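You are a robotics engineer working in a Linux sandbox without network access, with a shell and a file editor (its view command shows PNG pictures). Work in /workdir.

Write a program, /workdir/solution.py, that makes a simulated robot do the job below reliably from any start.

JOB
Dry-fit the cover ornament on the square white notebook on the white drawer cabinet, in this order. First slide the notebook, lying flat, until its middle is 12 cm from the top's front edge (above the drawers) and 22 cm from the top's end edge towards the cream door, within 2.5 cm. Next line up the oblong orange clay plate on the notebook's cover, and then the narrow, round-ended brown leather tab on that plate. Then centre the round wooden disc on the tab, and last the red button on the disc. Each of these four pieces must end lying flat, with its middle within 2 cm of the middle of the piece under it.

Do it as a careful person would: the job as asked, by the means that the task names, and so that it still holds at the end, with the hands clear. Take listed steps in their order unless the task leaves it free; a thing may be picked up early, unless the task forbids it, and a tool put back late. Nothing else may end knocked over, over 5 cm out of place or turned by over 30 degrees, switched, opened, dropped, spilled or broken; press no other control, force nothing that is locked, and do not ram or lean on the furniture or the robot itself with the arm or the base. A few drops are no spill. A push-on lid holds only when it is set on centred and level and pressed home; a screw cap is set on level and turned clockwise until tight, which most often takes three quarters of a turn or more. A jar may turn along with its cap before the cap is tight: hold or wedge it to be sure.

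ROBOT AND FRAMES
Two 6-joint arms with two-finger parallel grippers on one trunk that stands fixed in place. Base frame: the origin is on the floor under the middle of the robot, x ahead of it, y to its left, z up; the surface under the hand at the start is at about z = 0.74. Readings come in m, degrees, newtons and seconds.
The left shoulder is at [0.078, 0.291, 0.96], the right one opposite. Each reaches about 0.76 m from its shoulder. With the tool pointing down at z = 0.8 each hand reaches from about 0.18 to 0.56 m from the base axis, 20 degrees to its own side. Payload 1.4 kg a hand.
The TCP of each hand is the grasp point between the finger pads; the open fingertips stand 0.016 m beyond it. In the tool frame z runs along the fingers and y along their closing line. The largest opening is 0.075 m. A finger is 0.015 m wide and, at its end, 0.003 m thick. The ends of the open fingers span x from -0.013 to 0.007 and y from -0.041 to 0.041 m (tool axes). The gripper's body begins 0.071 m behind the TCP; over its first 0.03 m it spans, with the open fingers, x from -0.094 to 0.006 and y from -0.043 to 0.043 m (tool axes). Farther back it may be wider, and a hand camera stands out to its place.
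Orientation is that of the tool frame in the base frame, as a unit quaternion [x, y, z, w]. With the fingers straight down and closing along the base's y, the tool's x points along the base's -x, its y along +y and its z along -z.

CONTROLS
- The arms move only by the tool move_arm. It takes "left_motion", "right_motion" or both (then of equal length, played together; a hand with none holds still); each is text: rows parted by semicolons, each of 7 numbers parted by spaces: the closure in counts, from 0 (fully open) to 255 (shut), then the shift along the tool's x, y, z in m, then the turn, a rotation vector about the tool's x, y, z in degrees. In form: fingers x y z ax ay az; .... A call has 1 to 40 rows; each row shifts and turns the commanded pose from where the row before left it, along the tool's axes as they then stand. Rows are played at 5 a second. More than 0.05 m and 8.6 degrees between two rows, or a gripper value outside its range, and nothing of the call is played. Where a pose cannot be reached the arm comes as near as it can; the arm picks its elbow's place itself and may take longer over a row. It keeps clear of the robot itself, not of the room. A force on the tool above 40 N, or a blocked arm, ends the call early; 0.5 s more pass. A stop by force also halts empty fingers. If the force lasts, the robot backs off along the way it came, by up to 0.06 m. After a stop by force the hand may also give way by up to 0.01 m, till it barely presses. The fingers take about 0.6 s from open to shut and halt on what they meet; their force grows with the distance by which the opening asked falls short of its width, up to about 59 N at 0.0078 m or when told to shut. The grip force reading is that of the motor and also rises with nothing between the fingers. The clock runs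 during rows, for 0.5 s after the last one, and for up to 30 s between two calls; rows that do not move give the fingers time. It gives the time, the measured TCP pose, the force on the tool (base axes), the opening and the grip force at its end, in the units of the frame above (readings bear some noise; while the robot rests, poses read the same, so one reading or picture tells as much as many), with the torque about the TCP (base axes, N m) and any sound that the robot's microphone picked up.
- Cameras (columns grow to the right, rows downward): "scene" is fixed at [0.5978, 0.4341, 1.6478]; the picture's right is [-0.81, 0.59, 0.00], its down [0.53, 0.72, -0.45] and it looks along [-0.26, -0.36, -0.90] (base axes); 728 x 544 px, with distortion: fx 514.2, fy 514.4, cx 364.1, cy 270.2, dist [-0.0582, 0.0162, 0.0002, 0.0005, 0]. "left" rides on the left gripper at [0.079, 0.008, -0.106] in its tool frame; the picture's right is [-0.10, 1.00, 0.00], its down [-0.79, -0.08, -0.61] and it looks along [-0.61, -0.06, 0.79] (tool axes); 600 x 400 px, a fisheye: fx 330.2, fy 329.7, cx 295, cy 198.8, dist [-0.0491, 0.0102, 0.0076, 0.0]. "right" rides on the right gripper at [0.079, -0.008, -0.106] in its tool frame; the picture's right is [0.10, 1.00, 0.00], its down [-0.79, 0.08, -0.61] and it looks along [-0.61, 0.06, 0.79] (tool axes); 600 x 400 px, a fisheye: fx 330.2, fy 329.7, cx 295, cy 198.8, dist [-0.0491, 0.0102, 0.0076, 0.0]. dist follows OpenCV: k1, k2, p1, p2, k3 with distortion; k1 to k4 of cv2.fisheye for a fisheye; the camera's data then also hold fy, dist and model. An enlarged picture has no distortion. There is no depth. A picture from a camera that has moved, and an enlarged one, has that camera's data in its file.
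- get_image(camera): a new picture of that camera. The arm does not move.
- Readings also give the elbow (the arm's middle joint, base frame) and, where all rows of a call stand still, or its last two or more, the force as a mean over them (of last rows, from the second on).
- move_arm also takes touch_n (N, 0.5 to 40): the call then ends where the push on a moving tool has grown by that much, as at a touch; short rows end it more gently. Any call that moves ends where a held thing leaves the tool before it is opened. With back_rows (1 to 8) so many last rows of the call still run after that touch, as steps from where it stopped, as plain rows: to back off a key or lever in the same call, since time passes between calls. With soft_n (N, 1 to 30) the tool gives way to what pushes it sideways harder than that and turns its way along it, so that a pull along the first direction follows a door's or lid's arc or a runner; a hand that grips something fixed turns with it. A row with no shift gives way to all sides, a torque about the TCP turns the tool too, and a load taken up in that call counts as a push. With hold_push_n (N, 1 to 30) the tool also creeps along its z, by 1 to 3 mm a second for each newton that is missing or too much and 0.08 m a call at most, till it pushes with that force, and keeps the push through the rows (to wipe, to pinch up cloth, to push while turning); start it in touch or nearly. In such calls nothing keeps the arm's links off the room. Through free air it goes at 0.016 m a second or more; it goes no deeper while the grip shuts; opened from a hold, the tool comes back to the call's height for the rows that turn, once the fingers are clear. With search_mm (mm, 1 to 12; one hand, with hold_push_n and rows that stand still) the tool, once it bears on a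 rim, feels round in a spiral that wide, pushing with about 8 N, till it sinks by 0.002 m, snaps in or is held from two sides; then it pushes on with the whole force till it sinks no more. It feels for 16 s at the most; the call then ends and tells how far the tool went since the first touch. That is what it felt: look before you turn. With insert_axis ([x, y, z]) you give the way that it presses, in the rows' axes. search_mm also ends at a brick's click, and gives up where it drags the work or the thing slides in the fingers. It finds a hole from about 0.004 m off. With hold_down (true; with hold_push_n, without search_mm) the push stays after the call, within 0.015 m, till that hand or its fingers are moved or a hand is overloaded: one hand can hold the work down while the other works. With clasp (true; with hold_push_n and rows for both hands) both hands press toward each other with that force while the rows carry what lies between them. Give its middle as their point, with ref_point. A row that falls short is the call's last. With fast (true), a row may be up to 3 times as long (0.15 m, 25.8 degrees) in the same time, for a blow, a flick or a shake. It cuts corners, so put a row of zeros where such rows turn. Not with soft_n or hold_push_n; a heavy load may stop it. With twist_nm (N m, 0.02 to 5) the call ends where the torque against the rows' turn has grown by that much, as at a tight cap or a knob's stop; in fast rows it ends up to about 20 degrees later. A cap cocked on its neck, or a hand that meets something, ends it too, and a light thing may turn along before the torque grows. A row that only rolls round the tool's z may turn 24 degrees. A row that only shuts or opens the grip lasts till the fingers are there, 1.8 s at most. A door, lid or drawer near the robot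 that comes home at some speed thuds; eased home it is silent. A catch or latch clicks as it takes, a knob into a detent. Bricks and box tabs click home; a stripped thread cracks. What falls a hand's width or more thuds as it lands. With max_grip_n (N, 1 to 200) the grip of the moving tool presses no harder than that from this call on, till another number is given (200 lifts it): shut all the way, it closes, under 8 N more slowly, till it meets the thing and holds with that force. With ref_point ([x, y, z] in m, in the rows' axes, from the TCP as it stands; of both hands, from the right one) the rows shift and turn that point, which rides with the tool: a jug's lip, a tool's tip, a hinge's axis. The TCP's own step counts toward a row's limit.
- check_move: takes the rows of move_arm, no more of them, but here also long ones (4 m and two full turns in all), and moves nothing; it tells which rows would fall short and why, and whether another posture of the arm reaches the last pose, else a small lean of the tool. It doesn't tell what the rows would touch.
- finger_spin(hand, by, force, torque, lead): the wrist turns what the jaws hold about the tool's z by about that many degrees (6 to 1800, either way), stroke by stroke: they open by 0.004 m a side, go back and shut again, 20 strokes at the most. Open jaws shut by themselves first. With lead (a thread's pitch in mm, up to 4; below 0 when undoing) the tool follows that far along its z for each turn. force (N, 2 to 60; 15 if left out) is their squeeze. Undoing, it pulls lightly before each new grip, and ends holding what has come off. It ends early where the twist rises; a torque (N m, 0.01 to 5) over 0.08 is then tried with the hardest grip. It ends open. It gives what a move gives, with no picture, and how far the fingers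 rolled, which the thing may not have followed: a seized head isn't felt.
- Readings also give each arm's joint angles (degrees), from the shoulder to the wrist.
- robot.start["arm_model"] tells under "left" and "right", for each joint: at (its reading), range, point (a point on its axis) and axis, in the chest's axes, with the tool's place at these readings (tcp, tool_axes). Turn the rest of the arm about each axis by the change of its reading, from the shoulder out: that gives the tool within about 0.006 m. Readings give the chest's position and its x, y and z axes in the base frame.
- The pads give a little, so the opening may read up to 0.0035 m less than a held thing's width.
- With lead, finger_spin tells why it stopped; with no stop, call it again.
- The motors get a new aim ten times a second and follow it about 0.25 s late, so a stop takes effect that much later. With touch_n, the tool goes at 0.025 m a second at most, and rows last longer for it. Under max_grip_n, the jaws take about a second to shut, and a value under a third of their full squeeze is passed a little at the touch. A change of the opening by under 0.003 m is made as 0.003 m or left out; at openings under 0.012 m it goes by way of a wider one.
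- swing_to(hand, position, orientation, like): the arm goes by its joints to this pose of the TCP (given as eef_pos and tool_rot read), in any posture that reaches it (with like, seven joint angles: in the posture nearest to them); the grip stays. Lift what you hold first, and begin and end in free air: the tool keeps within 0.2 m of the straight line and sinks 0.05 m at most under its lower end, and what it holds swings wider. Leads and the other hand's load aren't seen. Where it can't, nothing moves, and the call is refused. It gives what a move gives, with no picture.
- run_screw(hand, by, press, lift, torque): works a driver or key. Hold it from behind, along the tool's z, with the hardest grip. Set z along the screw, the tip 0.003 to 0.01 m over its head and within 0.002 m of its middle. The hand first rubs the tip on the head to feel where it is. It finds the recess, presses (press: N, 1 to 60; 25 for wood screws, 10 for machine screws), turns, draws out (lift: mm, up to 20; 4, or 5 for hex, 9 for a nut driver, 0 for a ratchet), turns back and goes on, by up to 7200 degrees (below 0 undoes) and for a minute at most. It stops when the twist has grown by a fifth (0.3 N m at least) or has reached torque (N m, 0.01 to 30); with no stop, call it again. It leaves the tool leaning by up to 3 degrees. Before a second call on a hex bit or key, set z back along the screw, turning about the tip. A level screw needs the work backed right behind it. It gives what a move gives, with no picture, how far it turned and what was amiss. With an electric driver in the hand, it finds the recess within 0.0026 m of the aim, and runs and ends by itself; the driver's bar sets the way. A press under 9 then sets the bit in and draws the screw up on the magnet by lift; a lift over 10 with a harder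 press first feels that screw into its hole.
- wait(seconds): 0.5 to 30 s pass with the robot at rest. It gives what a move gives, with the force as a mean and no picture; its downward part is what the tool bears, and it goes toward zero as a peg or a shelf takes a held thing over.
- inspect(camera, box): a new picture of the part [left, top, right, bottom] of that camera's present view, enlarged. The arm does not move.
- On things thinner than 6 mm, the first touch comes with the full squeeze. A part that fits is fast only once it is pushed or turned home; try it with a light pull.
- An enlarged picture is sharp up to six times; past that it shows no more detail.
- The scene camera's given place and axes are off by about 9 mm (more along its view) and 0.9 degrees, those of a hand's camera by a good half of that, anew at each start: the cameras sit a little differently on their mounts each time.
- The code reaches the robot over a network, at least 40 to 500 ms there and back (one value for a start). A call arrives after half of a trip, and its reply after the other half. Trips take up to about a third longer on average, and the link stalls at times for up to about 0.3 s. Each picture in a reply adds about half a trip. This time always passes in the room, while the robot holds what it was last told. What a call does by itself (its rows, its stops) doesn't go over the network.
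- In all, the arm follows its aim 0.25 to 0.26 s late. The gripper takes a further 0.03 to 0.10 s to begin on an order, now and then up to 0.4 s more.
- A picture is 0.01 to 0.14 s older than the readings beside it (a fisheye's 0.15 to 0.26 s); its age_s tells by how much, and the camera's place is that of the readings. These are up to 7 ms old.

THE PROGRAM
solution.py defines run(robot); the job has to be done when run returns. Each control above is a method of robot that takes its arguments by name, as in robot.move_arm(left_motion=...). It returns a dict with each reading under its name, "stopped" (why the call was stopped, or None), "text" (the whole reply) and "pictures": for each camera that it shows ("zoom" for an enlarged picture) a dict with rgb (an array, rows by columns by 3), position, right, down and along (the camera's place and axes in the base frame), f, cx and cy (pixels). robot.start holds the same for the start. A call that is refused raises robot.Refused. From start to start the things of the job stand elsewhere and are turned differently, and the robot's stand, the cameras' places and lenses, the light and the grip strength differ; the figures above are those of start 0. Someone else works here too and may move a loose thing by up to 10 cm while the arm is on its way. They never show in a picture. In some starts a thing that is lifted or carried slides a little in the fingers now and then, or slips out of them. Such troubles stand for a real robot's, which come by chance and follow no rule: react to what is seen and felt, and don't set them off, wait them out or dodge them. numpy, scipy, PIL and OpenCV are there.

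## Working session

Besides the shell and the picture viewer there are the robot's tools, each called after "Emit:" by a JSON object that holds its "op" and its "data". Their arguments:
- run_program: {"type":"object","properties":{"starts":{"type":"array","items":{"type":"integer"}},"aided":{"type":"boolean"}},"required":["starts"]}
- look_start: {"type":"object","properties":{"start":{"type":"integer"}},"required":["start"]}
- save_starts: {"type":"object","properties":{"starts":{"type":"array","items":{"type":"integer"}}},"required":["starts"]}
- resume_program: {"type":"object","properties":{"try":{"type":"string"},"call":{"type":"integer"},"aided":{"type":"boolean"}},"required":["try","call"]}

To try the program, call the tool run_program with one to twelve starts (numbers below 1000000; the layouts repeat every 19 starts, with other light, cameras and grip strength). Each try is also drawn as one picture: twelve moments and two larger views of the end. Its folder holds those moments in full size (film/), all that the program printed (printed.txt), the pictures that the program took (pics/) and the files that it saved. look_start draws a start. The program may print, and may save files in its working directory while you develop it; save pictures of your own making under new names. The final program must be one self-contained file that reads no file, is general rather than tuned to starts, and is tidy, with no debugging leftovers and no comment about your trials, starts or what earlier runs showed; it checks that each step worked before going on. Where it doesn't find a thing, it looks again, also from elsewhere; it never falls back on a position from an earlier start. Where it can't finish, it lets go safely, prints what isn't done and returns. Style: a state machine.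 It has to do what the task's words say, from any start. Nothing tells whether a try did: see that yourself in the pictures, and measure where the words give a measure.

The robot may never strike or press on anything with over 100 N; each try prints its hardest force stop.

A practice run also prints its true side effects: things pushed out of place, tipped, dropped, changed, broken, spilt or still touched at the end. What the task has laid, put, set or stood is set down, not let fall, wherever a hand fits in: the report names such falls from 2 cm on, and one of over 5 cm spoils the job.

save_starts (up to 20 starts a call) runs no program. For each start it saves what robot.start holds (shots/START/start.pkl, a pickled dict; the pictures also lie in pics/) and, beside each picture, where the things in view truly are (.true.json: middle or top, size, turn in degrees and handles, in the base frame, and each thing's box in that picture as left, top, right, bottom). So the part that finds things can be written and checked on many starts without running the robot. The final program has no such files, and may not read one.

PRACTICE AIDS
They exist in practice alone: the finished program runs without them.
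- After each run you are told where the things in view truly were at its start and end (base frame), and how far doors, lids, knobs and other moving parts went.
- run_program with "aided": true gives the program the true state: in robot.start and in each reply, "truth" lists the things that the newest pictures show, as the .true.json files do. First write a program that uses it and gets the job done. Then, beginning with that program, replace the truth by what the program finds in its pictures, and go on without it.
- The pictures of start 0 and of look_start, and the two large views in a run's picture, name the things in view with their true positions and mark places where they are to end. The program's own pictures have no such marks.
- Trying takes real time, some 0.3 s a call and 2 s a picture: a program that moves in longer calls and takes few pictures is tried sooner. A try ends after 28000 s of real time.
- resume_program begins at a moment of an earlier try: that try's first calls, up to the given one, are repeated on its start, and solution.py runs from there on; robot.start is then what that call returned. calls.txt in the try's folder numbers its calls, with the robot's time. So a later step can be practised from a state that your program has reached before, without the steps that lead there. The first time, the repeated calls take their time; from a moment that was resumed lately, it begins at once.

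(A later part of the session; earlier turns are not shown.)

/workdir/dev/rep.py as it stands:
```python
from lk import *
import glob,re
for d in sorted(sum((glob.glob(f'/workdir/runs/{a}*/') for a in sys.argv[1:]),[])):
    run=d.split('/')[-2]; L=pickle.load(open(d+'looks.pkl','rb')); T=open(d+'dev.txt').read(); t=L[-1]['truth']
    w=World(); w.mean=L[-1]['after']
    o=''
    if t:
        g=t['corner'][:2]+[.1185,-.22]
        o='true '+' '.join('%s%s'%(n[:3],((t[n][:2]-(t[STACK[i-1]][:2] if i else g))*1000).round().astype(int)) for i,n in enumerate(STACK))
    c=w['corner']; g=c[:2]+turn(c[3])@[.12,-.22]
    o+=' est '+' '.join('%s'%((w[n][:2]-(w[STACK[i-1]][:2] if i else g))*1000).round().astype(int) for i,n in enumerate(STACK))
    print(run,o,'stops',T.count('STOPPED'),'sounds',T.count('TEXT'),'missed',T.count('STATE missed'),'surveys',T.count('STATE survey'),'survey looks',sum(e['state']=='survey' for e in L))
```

Emit:
{"op": "run_program", "data": {"starts": [11,12,13,14], "aided": true}}

```text
start 11: the program ran to its end; ended at 637 s after 321 calls; force stops 0; side effects: none; picture: runs/018_start11/film.png
truly, at the start (base frame, m): notebook middle [0.543, 0.05, 0.75], turned 179.0 degrees; side cabinet top top [0.512, -0.15, 0.74], turned -90.0 degrees; polymer clay slab middle [0.436, -0.157, 0.744], turned 180.0 degrees; stiff leather tab middle [0.41, -0.212, 0.741], turned 180.0 degrees; wooden magnet blank middle [0.54, -0.211, 0.744], turned -149.0 degrees; coat button middle [0.403, 0.162, 0.742], turned -87.0 degrees; typewriter a key middle [0.408, -0.317, 0.772], slid to -0.0 (shut 0.0, open 0.003); typewriter q key middle [0.423, -0.317, 0.778], slid to -0.0 (shut 0.0, open 0.003); typewriter z key middle [0.389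, -0.323, 0.766], slid to -0.0 (shut 0.0, open 0.003); typewriter w key middle [0.419, -0.328, 0.778], slid to -0.0 (shut 0.0, open 0.003); typewriter s key middle [0.403, -0.329, 0.772], slid to -0.0 (shut 0.0, open 0.003); typewriter e key middle [0.414, -0.34, 0.778], slid to -0.0 (shut 0.0, open 0.003); typewriter x key middle [0.385, -0.335, 0.766], slid to -0.0 (shut 0.0, open 0.003); typewriter d key middle [0.398, -0.341, 0.772], slid to -0.0 (shut 0.0, open 0.003); typewriter r key middle [0.409, -0.352, 0.778], slid to -0.0 (shut 0.0, open 0.003); typewriter c key middle [0.38, -0.347, 0.766], slid to -0.0 (shut 0.0, open 0.003)
truly, at the end (base frame, m): notebook middle [0.415, 0.013, 0.75], turned 176.0 degrees; side cabinet top top [0.512, -0.15, 0.74], turned -90.0 degrees; polymer clay slab middle [0.409, 0.01, 0.764], turned 176.0 degrees; stiff leather tab middle [0.406, 0.01, 0.769], turned 176.0 degrees; wooden magnet blank middle [0.405, 0.008, 0.774], turned -138.0 degrees; coat button middle [0.404, 0.008, 0.781], turned -98.0 degrees; typewriter space bar middle [0.363, -0.354, 0.762], slid to -0.0 (shut 0.0, open 0.003); typewriter v key middle [0.375, -0.359, 0.766], slid to -0.0 (shut 0.0, open 0.003); typewriter c key middle [0.38, -0.347, 0.766], slid to -0.0 (shut 0.0, open 0.003); typewriter b key middle [0.37, -0.371, 0.766], slid to -0.0 (shut 0.0, open 0.003); typewriter x key middle [0.385, -0.335, 0.766], slid to -0.0 (shut 0.0, open 0.003); typewriter n key middle [0.365, -0.383, 0.766], slid to -0.0 (shut 0.0, open 0.003); typewriter g key middle [0.388, -0.364, 0.772], slid to -0.0 (shut 0.0, open 0.003); typewriter z key middle [0.389, -0.323, 0.766], slid to -0.0 (shut 0.0, open 0.003); typewriter f key middle [0.393, -0.353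, 0.772], slid to -0.0 (shut 0.0, open 0.003); typewriter h key middle [0.384, -0.376, 0.772], slid to -0.0 (shut 0.0, open 0.003)
truly, parts that move: typewriter a key slides from 0 (shut) to 3 (open) mm: -0 at the start, -0 to -0 on the way, -0 at the end; typewriter q key slides from 0 (shut) to 3 (open) mm: -0 at the start, -0 to -0 on the way, -0 at the end; typewriter z key slides from 0 (shut) to 3 (open) mm: -0 at the start, -0 to -0 on the way, -0 at the end; typewriter w key slides from 0 (shut) to 3 (open) mm: -0 at the start, -0 to -0 on the way, -0 at the end; typewriter s key slides from 0 (shut) to 3 (open) mm: -0 at the start, -0 to -0 on the way, -0 at the end; typewriter e key slides from 0 (shut) to 3 (open) mm: -0 at the start, -0 to -0 on the way, -0 at the end; typewriter x key slides from 0 (shut) to 3 (open) mm: -0 at the start, -0 to -0 on the way, -0 at the end; typewriter d key slides from 0 (shut) to 3 (open) mm: -0 at the start, -0 to -0 on the way, -0 at the end
Done: the notebook is in its place, with plate, tab, disc and button stacked on it.
sur sli:not sli:not sli:not app:pla app:pla pla app:tab pla app:dis pla app:but pla fin | calls 321 looks 43

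start 12: the program ran to its end; ended at 661 s after 334 calls; force stops 0; side effects: none; picture: runs/018_start12/film.png
truly, at the start (base frame, m): notebook middle [0.58, 0.09, 0.75], turned 180.0 degrees; side cabinet top top [0.562, -0.15, 0.74], turned -90.0 degrees; polymer clay slab middle [0.409, -0.125, 0.744], turned 180.0 degrees; stiff leather tab middle [0.396, -0.211, 0.741], turned 180.0 degrees; wooden magnet blank middle [0.632, -0.098, 0.744], turned 114.0 degrees; coat button middle [0.447, 0.172, 0.742], turned 110.0 degrees; typewriter z key middle [0.439, -0.323, 0.766], slid to -0.0 (shut 0.0, open 0.003); typewriter a key middle [0.458, -0.317, 0.772], slid to -0.0 (shut 0.0, open 0.003); typewriter x key middle [0.435, -0.335, 0.766], slid to -0.0 (shut 0.0, open 0.003); typewriter s key middle [0.453, -0.329, 0.772], slid to -0.0 (shut 0.0, open 0.003); typewriter q key middle [0.473, -0.317, 0.778], slid to -0.0 (shut 0.0, open 0.003); typewriter space bar middle [0.413, -0.354, 0.762], slid to -0.0 (shut 0.0, open 0.003); typewriter c key middle [0.43, -0.347, 0.766], slid to -0.0 (shut 0.0, open 0.003); typewriter d key middle [0.448, -0.341, 0.772], slid to -0.0 (shut 0.0, open 0.003); typewriter w key middle [0.469, -0.328, 0.778], slid to -0.0 (shut 0.0, open 0.003); typewriter e key middle [0.464, -0.34, 0.778], slid to -0.0 (shut 0.0, open 0.003)
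truly, at the end (base frame, m): notebook middle [0.461, 0.003, 0.75], turned 179.0 degrees; side cabinet top top [0.562, -0.15, 0.74], turned -90.0 degrees; polymer clay slab middle [0.456, 0.001, 0.764], turned 179.0 degrees; stiff leather tab middle [0.452, -0.002, 0.769], turned -180.0 degrees; wooden magnet blank middle [0.455, 0.0, 0.774], turned 121.0 degrees; coat button middle [0.453, 0.001, 0.781], turned 104.0 degrees; typewriter space bar middle [0.413, -0.354, 0.762], slid to -0.0 (shut 0.0, open 0.003); typewriter n key middle [0.415, -0.383, 0.766], slid to -0.0 (shut 0.0, open 0.003); typewriter b key middle [0.42, -0.371, 0.766], slid to -0.0 (shut 0.0, open 0.003); typewriter m key middle [0.411, -0.395, 0.766], slid to -0.0 (shut 0.0, open 0.003); typewriter v key middle [0.425, -0.359, 0.766], slid to -0.0 (shut 0.0, open 0.003); typewriter c key middle [0.43, -0.347, 0.766], slid to -0.0 (shut 0.0, open 0.003); typewriter x key middle [0.435, -0.335, 0.766], slid to -0.0 (shut 0.0, open 0.003); typewriter j key middle [0.429, -0.388, 0.772], slid to -0.0 (shut 0.0, open 0.003); typewriter h key middle [0.434, -0.376, 0.772], slid to -0.0 (shut 0.0, open 0.003); typewriter k key middle [0.424, -0.4, 0.772], slid to -0.0 (shut 0.0, open 0.003)
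truly, parts that move: typewriter z key slides from 0 (shut) to 3 (open) mm: -0 at the start, -0 to -0 on the way, -0 at the end; typewriter a key slides from 0 (shut) to 3 (open) mm: -0 at the start, -0 to -0 on the way, -0 at the end; typewriter x key slides from 0 (shut) to 3 (open) mm: -0 at the start, -0 to -0 on the way, -0 at the end; typewriter s key slides from 0 (shut) to 3 (open) mm: -0 at the start, -0 to -0 on the way, -0 at the end; typewriter q key slides from 0 (shut) to 3 (open) mm: -0 at the start, -0 to -0 on the way, -0 at the end; typewriter space bar slides from 0 (shut) to 3 (open) mm: -0 at the start, -0 to -0 on the way, -0 at the end; typewriter c key slides from 0 (shut) to 3 (open) mm: -0 at the start, -0 to -0 on the way, -0 at the end; typewriter d key slides from 0 (shut) to 3 (open) mm: -0 at the start, -0 to -0 on the way, -0 at the end
stopped: stopped in row 8 (right hand): the held thing left the tool; the commanded pose 
Done: the notebook is in its place, with plate, tab, disc and button stacked on it.
sur sli:not sli:not app:pla sli:pla app:pla pla app:tab pla app:dis pla app:but pla fin | calls 334 looks 43

start 13: the program ran to its end; ended at 505 s after 271 calls; force stops 0; side effects: none; picture: runs/018_start13/film.png
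truly, at the start (base frame, m): notebook middle [0.53, 0.09, 0.75], turned 180.0 degrees; side cabinet top top [0.512, -0.15, 0.74], turned -90.0 degrees; polymer clay slab middle [0.376, -0.145, 0.744], turned 180.0 degrees; stiff leather tab middle [0.514, -0.23, 0.741], turned 180.0 degrees; wooden magnet blank middle [0.545, -0.092, 0.744], turned -49.0 degrees; coat button middle [0.349, 0.164, 0.742], turned 150.0 degrees; typewriter q key middle [0.423, -0.317, 0.778], slid to -0.0 (shut 0.0, open 0.003); typewriter a key middle [0.408, -0.317, 0.772], slid to -0.0 (shut 0.0, open 0.003); typewriter w key middle [0.419, -0.328, 0.778], slid to -0.0 (shut 0.0, open 0.003); typewriter s key middle [0.403, -0.329, 0.772], slid to -0.0 (shut 0.0, open 0.003); typewriter z key middle [0.389, -0.323, 0.766], slid to -0.0 (shut 0.0, open 0.003); typewriter e key middle [0.414, -0.34, 0.778], slid to -0.0 (shut 0.0, open 0.003); typewriter d key middle [0.398, -0.341, 0.772], slid to -0.0 (shut 0.0, open 0.003); typewriter x key middle [0.385, -0.335, 0.766], slid to -0.0 (shut 0.0, open 0.003); typewriter r key middle [0.409, -0.352, 0.778], slid to -0.0 (shut 0.0, open 0.003); typewriter f key middle [0.393, -0.353, 0.772], slid to -0.0 (shut 0.0, open 0.003)
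truly, at the end (base frame, m): notebook middle [0.418, 0.011, 0.75], turned 177.0 degrees; side cabinet top top [0.512, -0.15, 0.74], turned -90.0 degrees; polymer clay slab middle [0.414, 0.009, 0.764], turned 177.0 degrees; stiff leather tab middle [0.408, 0.006, 0.769], turned 180.0 degrees; wooden magnet blank middle [0.409, 0.006, 0.774], turned -36.0 degrees; coat button middle [0.403, 0.01, 0.781], turned 141.0 degrees; typewriter space bar middle [0.363, -0.354, 0.762], slid to -0.0 (shut 0.0, open 0.003); typewriter c key middle [0.38, -0.347, 0.766], slid to -0.0 (shut 0.0, open 0.003); typewriter v key middle [0.375, -0.359, 0.766], slid to -0.0 (shut 0.0, open 0.003); typewriter x key middle [0.385, -0.335, 0.766], slid to -0.0 (shut 0.0, open 0.003); typewriter z key middle [0.389, -0.323, 0.766], slid to -0.0 (shut 0.0, open 0.003); typewriter n key middle [0.365, -0.383, 0.766], slid to -0.0 (shut 0.0, open 0.003); typewriter f key middle [0.393, -0.353, 0.772], slid to -0.0 (shut 0.0, open 0.003); typewriter d key middle [0.398, -0.341, 0.772], slid to -0.0 (shut 0.0, open 0.003); typewriter s key middle [0.403, -0.329, 0.772], slid to -0.0 (shut 0.0, open 0.003); typewriter m key middle [0.361, -0.395, 0.766], slid to -0.0 (shut 0.0, open 0.003)
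truly, parts that move: typewriter q key slides from 0 (shut) to 3 (open) mm: -0 at the start, -0 to -0 on the way, -0 at the end; typewriter a key slides from 0 (shut) to 3 (open) mm: -0 at the start, -0 to -0 on the way, -0 at the end; typewriter w key slides from 0 (shut) to 3 (open) mm: -0 at the start, -0 to -0 on the way, -0 at the end; typewriter s key slides from 0 (shut) to 3 (open) mm: -0 at the start, -0 to -0 on the way, -0 at the end; typewriter z key slides from 0 (shut) to 3 (open) mm: -0 at the start, -0 to -0 on the way, -0 at the end; typewriter e key slides from 0 (shut) to 3 (open) mm: -0 at the start, -0 to -0 on the way, -0 at the end; typewriter d key slides from 0 (shut) to 3 (open) mm: -0 at the start, -0 to -0 on the way, -0 at the end; typewriter x key slides from 0 (shut) to 3 (open) mm: -0 at the start, -0 to -0 on the way, -0 at the end
Done: the notebook is in its place, with plate, tab, disc and button stacked on it.
sur sli:not sli:not app:pla pla app:tab pla app:dis pla app:but pla fin | calls 271 looks 36

start 14: the program ran to its end; ended at 470 s after 273 calls; force stops 0; side effects: none; picture: runs/018_start14/film.png
truly, at the start (base frame, m): notebook middle [0.53, 0.09, 0.75], turned 180.0 degrees; side cabinet top top [0.512, -0.15, 0.74], turned -90.0 degrees; polymer clay slab middle [0.446, -0.182, 0.744], turned 180.0 degrees; stiff leather tab middle [0.392, -0.229, 0.741], turned 180.0 degrees; wooden magnet blank middle [0.595, -0.123, 0.744], turned 49.0 degrees; coat button middle [0.392, 0.162, 0.742], turned -71.0 degrees; typewriter q key middle [0.423, -0.317, 0.778], slid to -0.0 (shut 0.0, open 0.003); typewriter a key middle [0.408, -0.317, 0.772], slid to -0.0 (shut 0.0, open 0.003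); typewriter z key middle [0.389, -0.323, 0.766], slid to -0.0 (shut 0.0, open 0.003); typewriter w key middle [0.419, -0.328, 0.778], slid to -0.0 (shut 0.0, open 0.003); typewriter s key middle [0.403, -0.329, 0.772], slid to -0.0 (shut 0.0, open 0.003); typewriter e key middle [0.414, -0.34, 0.778], slid to -0.0 (shut 0.0, open 0.003); typewriter x key middle [0.385, -0.335, 0.766], slid to -0.0 (shut 0.0, open 0.003); typewriter d key middle [0.398, -0.341, 0.772], slid to -0.0 (shut 0.0, open 0.003); typewriter r key middle [0.409, -0.352, 0.778], slid to -0.0 (shut 0.0, open 0.003); typewriter c key middle [0.38, -0.347, 0.766], slid to -0.0 (shut 0.0, open 0.003)
truly, at the end (base frame, m): notebook middle [0.415, 0.012, 0.75], turned 179.0 degrees; side cabinet top top [0.512, -0.15, 0.74], turned -90.0 degrees; polymer clay slab middle [0.413, 0.011, 0.764], turned 179.0 degrees; stiff leather tab middle [0.407, 0.006, 0.769], turned 179.0 degrees; wooden magnet blank middle [0.408, 0.007, 0.774], turned 61.0 degrees; coat button middle [0.406, 0.009, 0.781], turned -80.0 degrees; typewriter space bar middle [0.363, -0.354, 0.762], slid to -0.0 (shut 0.0, open 0.003); typewriter v key middle [0.375, -0.359, 0.766], slid to -0.0 (shut 0.0, open 0.003); typewriter c key middle [0.38, -0.347, 0.766], slid to -0.0 (shut 0.0, open 0.003); typewriter b key middle [0.37, -0.371, 0.766], slid to -0.0 (shut 0.0, open 0.003); typewriter x key middle [0.385, -0.335, 0.766], slid to -0.0 (shut 0.0, open 0.003); typewriter n key middle [0.365, -0.383, 0.766], slid to -0.0 (shut 0.0, open 0.003); typewriter g key middle [0.388, -0.364, 0.772], slid to -0.0 (shut 0.0, open 0.003); typewriter f key middle [0.393, -0.353, 0.772], slid to -0.0 (shut 0.0, open 0.003); typewriter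 h key middle [0.384, -0.376, 0.772], slid to -0.0 (shut 0.0, open 0.003); typewriter z key middle [0.389, -0.323, 0.766], slid to -0.0 (shut 0.0, open 0.003)
truly, parts that move: typewriter q key slides from 0 (shut) to 3 (open) mm: -0 at the start, -0 to -0 on the way, -0 at the end; typewriter a key slides from 0 (shut) to 3 (open) mm: -0 at the start, -0 to -0 on the way, -0 at the end; typewriter z key slides from 0 (shut) to 3 (open) mm: -0 at the start, -0 to -0 on the way, -0 at the end; typewriter w key slides from 0 (shut) to 3 (open) mm: -0 at the start, -0 to -0 on the way, -0 at the end; typewriter s key slides from 0 (shut) to 3 (open) mm: -0 at the start, -0 to -0 on the way, -0 at the end; typewriter e key slides from 0 (shut) to 3 (open) mm: -0 at the start, -0 to -0 on the way, -0 at the end; typewriter x key slides from 0 (shut) to 3 (open) mm: -0 at the start, -0 to -0 on the way, -0 at the end; typewriter d key slides from 0 (shut) to 3 (open) mm: -0 at the start, -0 to -0 on the way, -0 at the end
Done: the notebook is in its place, with plate, tab, disc and button stacked on it.
sur sli:not sli:not app:pla pla app:tab pla app:dis pla app:but pla fin | calls 273 looks 35
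```

```bash
cd /workdir/dev; python3 rep.py 018; n=$(grep -n STOPPED ../runs/018_start12/dev.txt | head -1 | cut -d: -f1); sed -n "$((n-5)),$((n+10))p" ../runs/018_start12/dev.txt | cut -c1-210; echo; awk '/STATE carry tab/{p=1} /STATE inspect disc/{p=0} p' ../runs/017_start9/dev.txt | sed -e 's/     mv //' -e 's/gap.*F/F/' | cut -c1-170
```

```text
018_start11 true not[2 3] pla[-6 -3] tab[-3  0] dis[-1 -2] but[-1  0] est [-3  5] [-5 -3] [-3  0] [-2 -1] [ 0 -1] stops 0 sounds 0 missed 0 surveys 1 survey looks 3
018_start12 true not[-2 -7] pla[-5 -2] tab[-4 -3] dis[3 2] but[-2  1] est [-6 -7] [-4 -3] [-4 -1] [2 2] [-2  0] stops 1 sounds 0 missed 0 surveys 1 survey looks 3
018_start13 true not[5 1] pla[-4 -2] tab[-6 -3] dis[1 0] but[-6  4] est [1 2] [-4 -3] [-6 -3] [0 1] [-5  3] stops 0 sounds 0 missed 0 surveys 1 survey looks 3
018_start14 true not[2 2] pla[-2 -1] tab[-6 -5] dis[1 1] but[-2  2] est [-2  3] [-2 -2] [-6 -4] [1 1] [-2  1] stops 0 sounds 0 missed 0 surveys 1 survey looks 3
     mv 88 r nudge<lower<grasp tip [ 409.9 -121.3  741. ] lag [1.5 1.6 7.2] [ 0.1 -1.  -0.3] gap 63.2 F [-1.4, -0.7, 3.0]
     mv 89 r nudge<lower<grasp tip [ 409.8 -121.1  740.8] lag [ 1.4  1.8 10. ] [ 0.1 -0.9 -0.3] gap 63.2 F [-2.1, -0.2, 4.5]
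     mv 90 r set_gap<grasp tip [ 409.6 -122.5  740.3] lag [1.3 0.5 9.5] [-0.3 -0.5  0.1] gap 49.2 F [-4.9, -1.4, 5.4]
STATE carry plate spot None right tilt 10 yaw -0->-1 gap 63 off [0. 0.]
     mv 91 r nudge<rise<carry tip [ 404.3 -125.2  775.8] lag [-3.6 -2.  -7.6] [-0.9  0.9  0.1] gap 49.2 F [1.0, -0.3, -1.7]
   STOPPED stopped in row 8 (right hand): the held thing left the tool; the commanded pose is now the measured one
     mv 92 r go<carry tip [419.2 -62.1 784.8] lag [0. 0. 0.] [0. 0. 0.] gap 37.6 F [1.4, 0.1, 0.5]
  LOOK 11 call 95 right 0.3s not68[-0,4,0d] tab54[1,4,-0d] but36[1,4] | drop [] missed [] off [ 2.1  0.1 -1.4] [-1.4  0.2 -1.1] hold [-0.4  0.   0.6] 0
     mv 96 r nudge<rise<carrying_poses tip [416.9 -66.5 785.7] lag [-3.  -2.4 -7.7] [-0.5  0.9  0.1] gap 0.0 F [0.1, -0.8, -2.6]
     mv 97 r nudge<rise<lost_hold tip [417.2 -66.6 812.1] lag [-2.7 -2.5 -8.6] [-0.5  0.9  0.1] gap 0.0 F [0.2, 0.4, -2.9]
STATE check plate spot None right tilt 10 yaw -0->-1 gap 63 off [0. 0.]
     mv 98 r set_gap<overlook<check tip [417.9 -65.6 815.7] lag [-2.1 -1.5 -5. ] [-0.5  0.8  0.1] gap 75.2 F [-1.6, -0.5, -1.2]
     mv 99 r go<travel<overlook tip [374.4 -64.4 852.8] lag [ 2.6  1.4 -3.7] [0.4 0.1 0.2] gap 75.2 F [4.4, 1.4, 0.3]
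  LOOK 12 call 101 right 0.7s not87[-0,4,0d] pla70*[1,5,0d] tab54[1,4,-0d] dis60[-1,4] but36[0,4] | drop [] missed [] off [ 2.2  0.  -1.6] [-1.4  0.2 -1.2] 
STATE choose plate spot None right tilt 10 yaw -0->-1 gap 63 off [0. 0.]
STATE inspect plate spot [ 404.  -130.3] right tilt 0 yaw 30->30 gap 16 off [0. 0.]

STATE carry tab spot None right tilt 15 yaw -0->-3 gap 46 off [0. 0.]
171 r nudge<rise<carry tip [ 346.1 -190.   778.6] lag [-3.1 -1.4 -5. ] [-0.4  0.8  0.1] F [0.1, 0.5, -3.2]
172 r go<carry tip [417.  -15.7 784.3] lag [ 1.4 -1.4  3.5] [ 0.4 -0.1  0.2] F [-5.3, -6.3, 0.6]
  LOOK 20 call 174 right 0.2s not48[-2,-6,-0d] pla70[-1,-6,-0d] dis60[-5,-5] | drop [] missed [] off [-1.2 -3.8  1. ] [ 1.3 -0.9 -3.5] hold [ 1.4 -0.3 -0.1] -0
175 r nudge<rise<carrying_poses tip [412.4 -21.3 792.2] lag [-2.4 -4.  -9.3] [-0.7  1.1  0.2] F [0.0, 0.1, -2.2]
176 r go<carry tip [410.9  54.9 799.7] lag [ 1.7 -0.9  4. ] [ 0.6  0.  -0.1] F [-3.4, -6.1, -0.2]
  LOOK 21 call 178 right 0.8s not51[-2,-6,-0d] pla38[-1,-6,-0d] dis38[-5,-5] but36[0,-4] | drop [] missed [] off [-1.1 -2.   0.1] [ 1.1 -1.1 -3.8] hold [ 1.8 -0.4 -0.8] -
179 r nudge<settle<carry tip [410.4  56.4 789.7] lag [ 2.1 -0.2  6.7] [ 0.5  0.1 -0.2] F [-2.2, -1.9, 1.9]
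180 r nudge<settle<carry tip [411.1  57.1 785.8] lag [3.3 1.1 8.3] [ 0.7 -0.2 -0. ] F [-0.4, -0.1, 2.6]
181 r nudge<settle<carry tip [409.9  55.5 781.9] lag [3.1 0.9 7.2] [ 0.6 -0.2  0. ] F [1.6, -0.2, 1.4]
  LOOK 22 call 183 right 0.6s not58[-2,-6,-1d] pla46[-1,-6,-0d] dis31[-5,-5] but23[0,-4] | drop [] missed [] off [-1.3 -1.9  0.3] [ 1.1 -1.2 -3.8] hold [ 1.8 -0.4 -0.8] -
STATE place tab spot None right tilt 15 yaw -0->-3 gap 46 off [0. 0.]
184 r nudge<lower<place tip [409.8  55.7 778. ] lag [3.1 1.1 8.6] [ 0.6 -0.3  0. ] F [-0.1, 0.9, 1.6]
185 r nudge<lower<place tip [409.4  55.4 773.8] lag [2.8 0.8 8.1] [ 0.6 -0.2  0. ] F [-0.4, -0.9, 1.8]
186 r nudge<lower<place tip [409.3  55.5 770. ] lag [2.6 0.9 7.3] [ 0.6 -0.3  0. ] F [0.4, 0.1, 1.7]
187 r nudge<lower<place tip [409.3  55.5 769. ] lag [2.6 0.9 9.3] [ 0.6 -0.3  0. ] F [0.1, -0.2, 2.2]
188 r nudge<lower<place tip [409.2  55.7 768.7] lag [ 2.5  1.1 12. ] [ 0.6 -0.3  0. ] F [0.5, -0.6, 3.3]
189 r nudge<ease<release tip [407.5  53.9 769.7] lag [ 1.  -0.6 -1. ] [ 0.1  0.1 -0. ] F [-2.4, -3.3, -0.3]
190 r nudge<ease<release tip [407.   53.3 770. ] lag [ 0.5 -1.2 -2.7] [0.  0.2 0.1] F [-2.1, -3.0, -1.7]
191 r nudge<ease<release tip [406.2  52.8 771.5] lag [-0.2 -1.7 -3.2] [-0.1  0.5 -0.1] F [-2.0, -3.7, -1.6]
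192 r set_F [-2.1, -3.4, -0.5]
193 r nudge<rise<place tip [404.9  51.4 813.9] lag [-1.4 -2.9 -9.7] [-0.8  0.9  0.2] F [0.5, -1.0, -1.7]
STATE check tab spot None right tilt 15 yaw -0->-3 gap 46 off [0. 0.]
194 r set_F [1.6, 1.1, -1.6]
195 r go<travel<overlook tip [405.3  50.6 872.6] lag [ 0.3 -0.6 -7. ] [-0.6  0.7 -0.2] F [4.8, 5.6, 0.7]
196 r go<travel<overlook tip [354.5  56.5 874.7] lag [ 0.8 -1.5 -5.3] [-0.8  0.8  0.1] F [6.0, 6.2, 1.0]
197 r go<travel<overlook tip [355.3  57.8 855.7] lag [ 1.4 -0.3 -1. ] [-0.3  0.4  0.1] F [3.8, 4.4, 0.0]
  LOOK 23 call 199 right 0.3s not97[-1,-5,-0d] pla50[-1,-6,-0d] tab53[-1,-5,-0d] dis60[-4,-3] but36[1,-3] | drop [] missed [] off [-0.8 -0.1 -0.1] [ 1.4 -1.1 -3.5] 
STATE choose tab spot None right tilt 15 yaw -0->-3 gap 46 off [0. 0.]
```

Emit:
{"op": "run_program", "data": {"starts": [15,16,17,18], "aided": true}}

```text
start 15: the program ran to its end; ended at 657 s after 335 calls; force stops 0; side effects: none; picture: runs/019_start15/film.png
truly, at the start (base frame, m): notebook middle [0.53, 0.04, 0.75], turned 180.0 degrees; side cabinet top top [0.512, -0.2, 0.74], turned -90.0 degrees; polymer clay slab middle [0.346, -0.181, 0.744], turned 180.0 degrees; stiff leather tab middle [0.378, -0.29, 0.741], turned 180.0 degrees; wooden magnet blank middle [0.539, -0.293, 0.744], turned -98.0 degrees; coat button middle [0.372, 0.152, 0.742], turned -70.0 degrees; typewriter a key middle [0.408, -0.367, 0.772], slid to -0.0 (shut 0.0, open 0.003); typewriter z key middle [0.389, -0.373, 0.766], slid to -0.0 (shut 0.0, open 0.003); typewriter q key middle [0.423, -0.367, 0.778], slid to -0.0 (shut 0.0, open 0.003); typewriter s key middle [0.403, -0.379, 0.772], slid to -0.0 (shut 0.0, open 0.003); typewriter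 x key middle [0.385, -0.385, 0.766], slid to -0.0 (shut 0.0, open 0.003); typewriter w key middle [0.419, -0.378, 0.778], slid to -0.0 (shut 0.0, open 0.003); typewriter d key middle [0.398, -0.391, 0.772], slid to -0.0 (shut 0.0, open 0.003); typewriter e key middle [0.414, -0.39, 0.778], slid to -0.0 (shut 0.0, open 0.003); typewriter c key middle [0.38, -0.397, 0.766], slid to -0.0 (shut 0.0, open 0.003); typewriter space bar middle [0.363, -0.404, 0.762], slid to -0.0 (shut 0.0, open 0.003)
truly, at the end (base frame, m): notebook middle [0.424, -0.035, 0.75], turned 179.0 degrees; side cabinet top top [0.512, -0.2, 0.74], turned -90.0 degrees; polymer clay slab middle [0.419, -0.037, 0.764], turned 179.0 degrees; stiff leather tab middle [0.417, -0.037, 0.769], turned 179.0 degrees; wooden magnet blank middle [0.417, -0.038, 0.774], turned -92.0 degrees; coat button middle [0.415, -0.037, 0.781], turned -69.0 degrees; typewriter z key middle [0.389, -0.373, 0.766], slid to -0.0 (shut 0.0, open 0.003); typewriter x key middle [0.385, -0.385, 0.766], slid to -0.0 (shut 0.0, open 0.003); typewriter space bar middle [0.363, -0.404, 0.762], slid to -0.0 (shut 0.0, open 0.003); typewriter c key middle [0.38, -0.397, 0.766], slid to -0.0 (shut 0.0, open 0.003); typewriter a key middle [0.408, -0.367, 0.772], slid to -0.0 (shut 0.0, open 0.003); typewriter s key middle [0.403, -0.379, 0.772], slid to -0.0 (shut 0.0, open 0.003); typewriter d key middle [0.398, -0.391, 0.772], slid to -0.0 (shut 0.0, open 0.003); typewriter v key middle [0.375, -0.409, 0.766], slid to -0.0 (shut 0.0, open 0.003); typewriter f key middle [0.393, -0.403, 0.772], slid to -0.0 (shut 0.0, open 0.003); typewriter w key middle [0.419, -0.378, 0.778], slid to -0.0 (shut 0.0, open 0.003)
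truly, parts that move: typewriter a key slides from 0 (shut) to 3 (open) mm: -0 at the start, -0 to -0 on the way, -0 at the end; typewriter z key slides from 0 (shut) to 3 (open) mm: -0 at the start, -0 to -0 on the way, -0 at the end; typewriter q key slides from 0 (shut) to 3 (open) mm: -0 at the start, -0 to -0 on the way, -0 at the end; typewriter s key slides from 0 (shut) to 3 (open) mm: -0 at the start, -0 to -0 on the way, -0 at the end; typewriter x key slides from 0 (shut) to 3 (open) mm: -0 at the start, -0 to -0 on the way, -0 at the end; typewriter w key slides from 0 (shut) to 3 (open) mm: -0 at the start, -0 to -0 on the way, -0 at the end; typewriter d key slides from 0 (shut) to 3 (open) mm: -0 at the start, -0 to -0 on the way, -0 at the end; typewriter e key slides from 0 (shut) to 3 (open) mm: -0 at the start, -0 to -0 on the way, -0 at the end
Done: the notebook is in its place, with plate, tab, disc and button stacked on it.
sur sli:not sli:not sli:not sli:not app:pla pla app:tab pla app:dis pla app:but pla fin | calls 335 looks 44

start 16: the program ran to its end; ended at 539 s after 287 calls; force stops 0; side effects: none; picture: runs/019_start16/film.png
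truly, at the start (base frame, m): notebook middle [0.53, 0.14, 0.75], turned 180.0 degrees; side cabinet top top [0.512, -0.1, 0.74], turned -90.0 degrees; polymer clay slab middle [0.343, -0.058, 0.744], turned 180.0 degrees; stiff leather tab middle [0.414, -0.189, 0.741], turned 180.0 degrees; wooden magnet blank middle [0.482, -0.116, 0.744], turned 29.0 degrees; coat button middle [0.315, 0.21, 0.742], turned 154.0 degrees; typewriter a key middle [0.408, -0.267, 0.772], slid to -0.0 (shut 0.0, open 0.003); typewriter z key middle [0.389, -0.273, 0.766], slid to -0.0 (shut 0.0, open 0.003); typewriter q key middle [0.423, -0.267, 0.778], slid to -0.0 (shut 0.0, open 0.003); typewriter s key middle [0.403, -0.279, 0.772], slid to -0.0 (shut 0.0, open 0.003); typewriter x key middle [0.385, -0.285, 0.766], slid to -0.0 (shut 0.0, open 0.003); typewriter w key middle [0.419, -0.278, 0.778], slid to -0.0 (shut 0.0, open 0.003); typewriter d key middle [0.398, -0.291, 0.772], slid to -0.0 (shut 0.0, open 0.003); typewriter c key middle [0.38, -0.297, 0.766], slid to -0.0 (shut 0.0, open 0.003); typewriter e key middle [0.414, -0.29, 0.778], slid to -0.0 (shut 0.0, open 0.003); typewriter space bar middle [0.363, -0.304, 0.762], slid to -0.0 (shut 0.0, open 0.003)
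truly, at the end (base frame, m): notebook middle [0.417, 0.058, 0.75], turned 176.0 degrees; side cabinet top top [0.512, -0.1, 0.74], turned -90.0 degrees; polymer clay slab middle [0.416, 0.06, 0.764], turned 176.0 degrees; stiff leather tab middle [0.413, 0.058, 0.769], turned 176.0 degrees; wooden magnet blank middle [0.412, 0.057, 0.774], turned 30.0 degrees; coat button middle [0.407, 0.06, 0.781], turned 152.0 degrees; typewriter m key middle [0.361, -0.345, 0.766], slid to -0.0 (shut 0.0, open 0.003); typewriter n key middle [0.365, -0.333, 0.766], slid to -0.0 (shut 0.0, open 0.003); typewriter k key middle [0.374, -0.35, 0.772], slid to -0.0 (shut 0.0, open 0.003); typewriter l key middle [0.369, -0.362, 0.772], slid to -0.0 (shut 0.0, open 0.003); typewriter b key middle [0.37, -0.321, 0.766], slid to -0.0 (shut 0.0, open 0.003); typewriter j key middle [0.379, -0.338, 0.772], slid to -0.0 (shut 0.0, open 0.003); typewriter space bar middle [0.363, -0.304, 0.762], slid to -0.0 (shut 0.0, open 0.003); typewriter h key middle [0.384, -0.326, 0.772], slid to -0.0 (shut 0.0, open 0.003); typewriter v key middle [0.375, -0.309, 0.766], slid to -0.0 (shut 0.0, open 0.003); typewriter o key middle [0.385, -0.361, 0.778], slid to -0.0 (shut 0.0, open 0.003)
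truly, parts that move: typewriter a key slides from 0 (shut) to 3 (open) mm: -0 at the start, -0 to -0 on the way, -0 at the end; typewriter z key slides from 0 (shut) to 3 (open) mm: -0 at the start, -0 to -0 on the way, -0 at the end; typewriter q key slides from 0 (shut) to 3 (open) mm: -0 at the start, -0 to -0 on the way, -0 at the end; typewriter s key slides from 0 (shut) to 3 (open) mm: -0 at the start, -0 to -0 on the way, -0 at the end; typewriter x key slides from 0 (shut) to 3 (open) mm: -0 at the start, -0 to -0 on the way, -0 at the end; typewriter w key slides from 0 (shut) to 3 (open) mm: -0 at the start, -0 to -0 on the way, -0 at the end; typewriter d key slides from 0 (shut) to 3 (open) mm: -0 at the start, -0 to -0 on the way, -0 at the end; typewriter c key slides from 0 (shut) to 3 (open) mm: -0 at the start, -0 to -0 on the way, -0 at the end
Done: the notebook is in its place, with plate, tab, disc and button stacked on it.
sur sli:not sli:not app:pla pla app:tab pla app:dis pla app:but pla fin | calls 287 looks 38

start 17: the program ran to its end; ended at 654 s after 330 calls; force stops 0; side effects: none; picture: runs/019_start17/film.png
truly, at the start (base frame, m): notebook middle [0.53, 0.04, 0.75], turned 180.0 degrees; side cabinet top top [0.512, -0.2, 0.74], turned -90.0 degrees; polymer clay slab middle [0.465, -0.189, 0.744], turned 180.0 degrees; stiff leather tab middle [0.415, -0.272, 0.741], turned 180.0 degrees; wooden magnet blank middle [0.573, -0.163, 0.744], turned 35.0 degrees; coat button middle [0.366, 0.111, 0.742], turned -43.0 degrees; typewriter a key middle [0.408, -0.367, 0.772], slid to -0.0 (shut 0.0, open 0.003); typewriter q key middle [0.423, -0.367, 0.778], slid to -0.0 (shut 0.0, open 0.003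); typewriter z key middle [0.389, -0.373, 0.766], slid to -0.0 (shut 0.0, open 0.003); typewriter s key middle [0.403, -0.379, 0.772], slid to -0.0 (shut 0.0, open 0.003); typewriter w key middle [0.419, -0.378, 0.778], slid to -0.0 (shut 0.0, open 0.003); typewriter x key middle [0.385, -0.385, 0.766], slid to -0.0 (shut 0.0, open 0.003); typewriter d key middle [0.398, -0.391, 0.772], slid to -0.0 (shut 0.0, open 0.003); typewriter e key middle [0.414, -0.39, 0.778], slid to -0.0 (shut 0.0, open 0.003); typewriter c key middle [0.38, -0.397, 0.766], slid to -0.0 (shut 0.0, open 0.003); typewriter f key middle [0.393, -0.403, 0.772], slid to -0.0 (shut 0.0, open 0.003)
truly, at the end (base frame, m): notebook middle [0.412, -0.043, 0.75], turned -179.0 degrees; side cabinet top top [0.512, -0.2, 0.74], turned -90.0 degrees; polymer clay slab middle [0.406, -0.047, 0.764], turned -179.0 degrees; stiff leather tab middle [0.398, -0.053, 0.769], turned 179.0 degrees; wooden magnet blank middle [0.402, -0.05, 0.774], turned 41.0 degrees; coat button middle [0.399, -0.047, 0.781], turned -43.0 degrees; typewriter z key middle [0.389, -0.373, 0.766], slid to -0.0 (shut 0.0, open 0.003); typewriter space bar middle [0.363, -0.404, 0.762], slid to -0.0 (shut 0.0, open 0.003); typewriter x key middle [0.385, -0.385, 0.766], slid to -0.0 (shut 0.0, open 0.003); typewriter s key middle [0.403, -0.379, 0.772], slid to -0.0 (shut 0.0, open 0.003); typewriter a key middle [0.408, -0.367, 0.772], slid to -0.0 (shut 0.0, open 0.003); typewriter d key middle [0.398, -0.391, 0.772], slid to -0.0 (shut 0.0, open 0.003); typewriter b key middle [0.37, -0.421, 0.766], slid to -0.0 (shut 0.0, open 0.003); typewriter w key middle [0.419, -0.378, 0.778], slid to -0.0 (shut 0.0, open 0.003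); typewriter e key middle [0.414, -0.39, 0.778], slid to -0.0 (shut 0.0, open 0.003); typewriter q key middle [0.423, -0.367, 0.778], slid to -0.0 (shut 0.0, open 0.003)
truly, parts that move: typewriter a key slides from 0 (shut) to 3 (open) mm: -0 at the start, -0 to -0 on the way, -0 at the end; typewriter q key slides from 0 (shut) to 3 (open) mm: -0 at the start, -0 to -0 on the way, -0 at the end; typewriter z key slides from 0 (shut) to 3 (open) mm: -0 at the start, -0 to -0 on the way, -0 at the end; typewriter s key slides from 0 (shut) to 3 (open) mm: -0 at the start, -0 to -0 on the way, -0 at the end; typewriter w key slides from 0 (shut) to 3 (open) mm: -0 at the start, -0 to -0 on the way, -0 at the end; typewriter x key slides from 0 (shut) to 3 (open) mm: -0 at the start, -0 to -0 on the way, -0 at the end; typewriter d key slides from 0 (shut) to 3 (open) mm: -0 at the start, -0 to -0 on the way, -0 at the end; typewriter e key slides from 0 (shut) to 3 (open) mm: -0 at the start, -0 to -0 on the way, -0 at the end
Done: the notebook is in its place, with plate, tab, disc and button stacked on it.
sur sli:not sli:not sli:not app:pla sur app:pla pla app:tab pla app:dis pla app:but pla fin | calls 330 looks 45

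start 18: the program ran to its end; ended at 599 s after 328 calls; force stops 0; side effects: none; picture: runs/019_start18/film.png
truly, at the start (base frame, m): notebook middle [0.526, 0.051, 0.75], turned 1.0 degrees; side cabinet top top [0.562, -0.2, 0.74], turned -90.0 degrees; polymer clay slab middle [0.413, -0.222, 0.744], turned 180.0 degrees; stiff leather tab middle [0.392, -0.295, 0.741], turned 180.0 degrees; wooden magnet blank middle [0.525, -0.216, 0.744], turned -145.0 degrees; coat button middle [0.4, 0.114, 0.742], turned 171.0 degrees; typewriter z key middle [0.439, -0.373, 0.766], slid to -0.0 (shut 0.0, open 0.003); typewriter a key middle [0.458, -0.367, 0.772], slid to -0.0 (shut 0.0, open 0.003); typewriter x key middle [0.435, -0.385, 0.766], slid to -0.0 (shut 0.0, open 0.003); typewriter s key middle [0.453, -0.379, 0.772], slid to -0.0 (shut 0.0, open 0.003); typewriter space bar middle [0.413, -0.404, 0.762], slid to -0.0 (shut 0.0, open 0.003); typewriter c key middle [0.43, -0.397, 0.766], slid to -0.0 (shut 0.0, open 0.003); typewriter q key middle [0.473, -0.367, 0.778], slid to -0.0 (shut 0.0, open 0.003); typewriter d key middle [0.448, -0.391, 0.772], slid to -0.0 (shut 0.0, open 0.003); typewriter w key middle [0.469, -0.378, 0.778], slid to -0.0 (shut 0.0, open 0.003); typewriter v key middle [0.425, -0.409, 0.766], slid to -0.0 (shut 0.0, open 0.003)
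truly, at the end (base frame, m): notebook middle [0.46, -0.045, 0.75], turned 3.0 degrees; side cabinet top top [0.562, -0.2, 0.74], turned -90.0 degrees; polymer clay slab middle [0.456, -0.045, 0.764], turned -177.0 degrees; stiff leather tab middle [0.46, -0.048, 0.769], turned -176.0 degrees; wooden magnet blank middle [0.461, -0.047, 0.774], turned -143.0 degrees; coat button middle [0.457, -0.049, 0.781], turned 158.0 degrees; typewriter space bar middle [0.413, -0.404, 0.762], slid to -0.0 (shut 0.0, open 0.003); typewriter z key middle [0.439, -0.373, 0.766], slid to -0.0 (shut 0.0, open 0.003); typewriter x key middle [0.435, -0.385, 0.766], slid to -0.0 (shut 0.0, open 0.003); typewriter c key middle [0.43, -0.397, 0.766], slid to -0.0 (shut 0.0, open 0.003); typewriter v key middle [0.425, -0.409, 0.766], slid to -0.0 (shut 0.0, open 0.003); typewriter b key middle [0.42, -0.421, 0.766], slid to -0.0 (shut 0.0, open 0.003); typewriter s key middle [0.453, -0.379, 0.772], slid to -0.0 (shut 0.0, open 0.003); typewriter d key middle [0.448, -0.391, 0.772], slid to -0.0 (shut 0.0, open 0.003); typewriter a key middle [0.458, -0.367, 0.772], slid to -0.0 (shut 0.0, open 0.003); typewriter f key middle [0.443, -0.403, 0.772], slid to -0.0 (shut 0.0, open 0.003)
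truly, parts that move: typewriter z key slides from 0 (shut) to 3 (open) mm: -0 at the start, -0 to -0 on the way, -0 at the end; typewriter a key slides from 0 (shut) to 3 (open) mm: -0 at the start, -0 to -0 on the way, -0 at the end; typewriter x key slides from 0 (shut) to 3 (open) mm: -0 at the start, -0 to -0 on the way, -0 at the end; typewriter s key slides from 0 (shut) to 3 (open) mm: -0 at the start, -0 to -0 on the way, -0 at the end; typewriter space bar slides from 0 (shut) to 3 (open) mm: -0 at the start, -0 to -0 on the way, -0 at the end; typewriter c key slides from 0 (shut) to 3 (open) mm: -0 at the start, -0 to -0 on the way, -0 at the end; typewriter q key slides from 0 (shut) to 3 (open) mm: -0 at the start, -0 to -0 on the way, -0 at the end; typewriter d key slides from 0 (shut) to 3 (open) mm: -0 at the start, -0 to -0 on the way, -0 at the end
Done: the notebook is in its place, with plate, tab, disc and button stacked on it.
sur sli:not sli:not app:pla pla app:tab pla app:dis pla app:but pla fin | calls 328 looks 51
```

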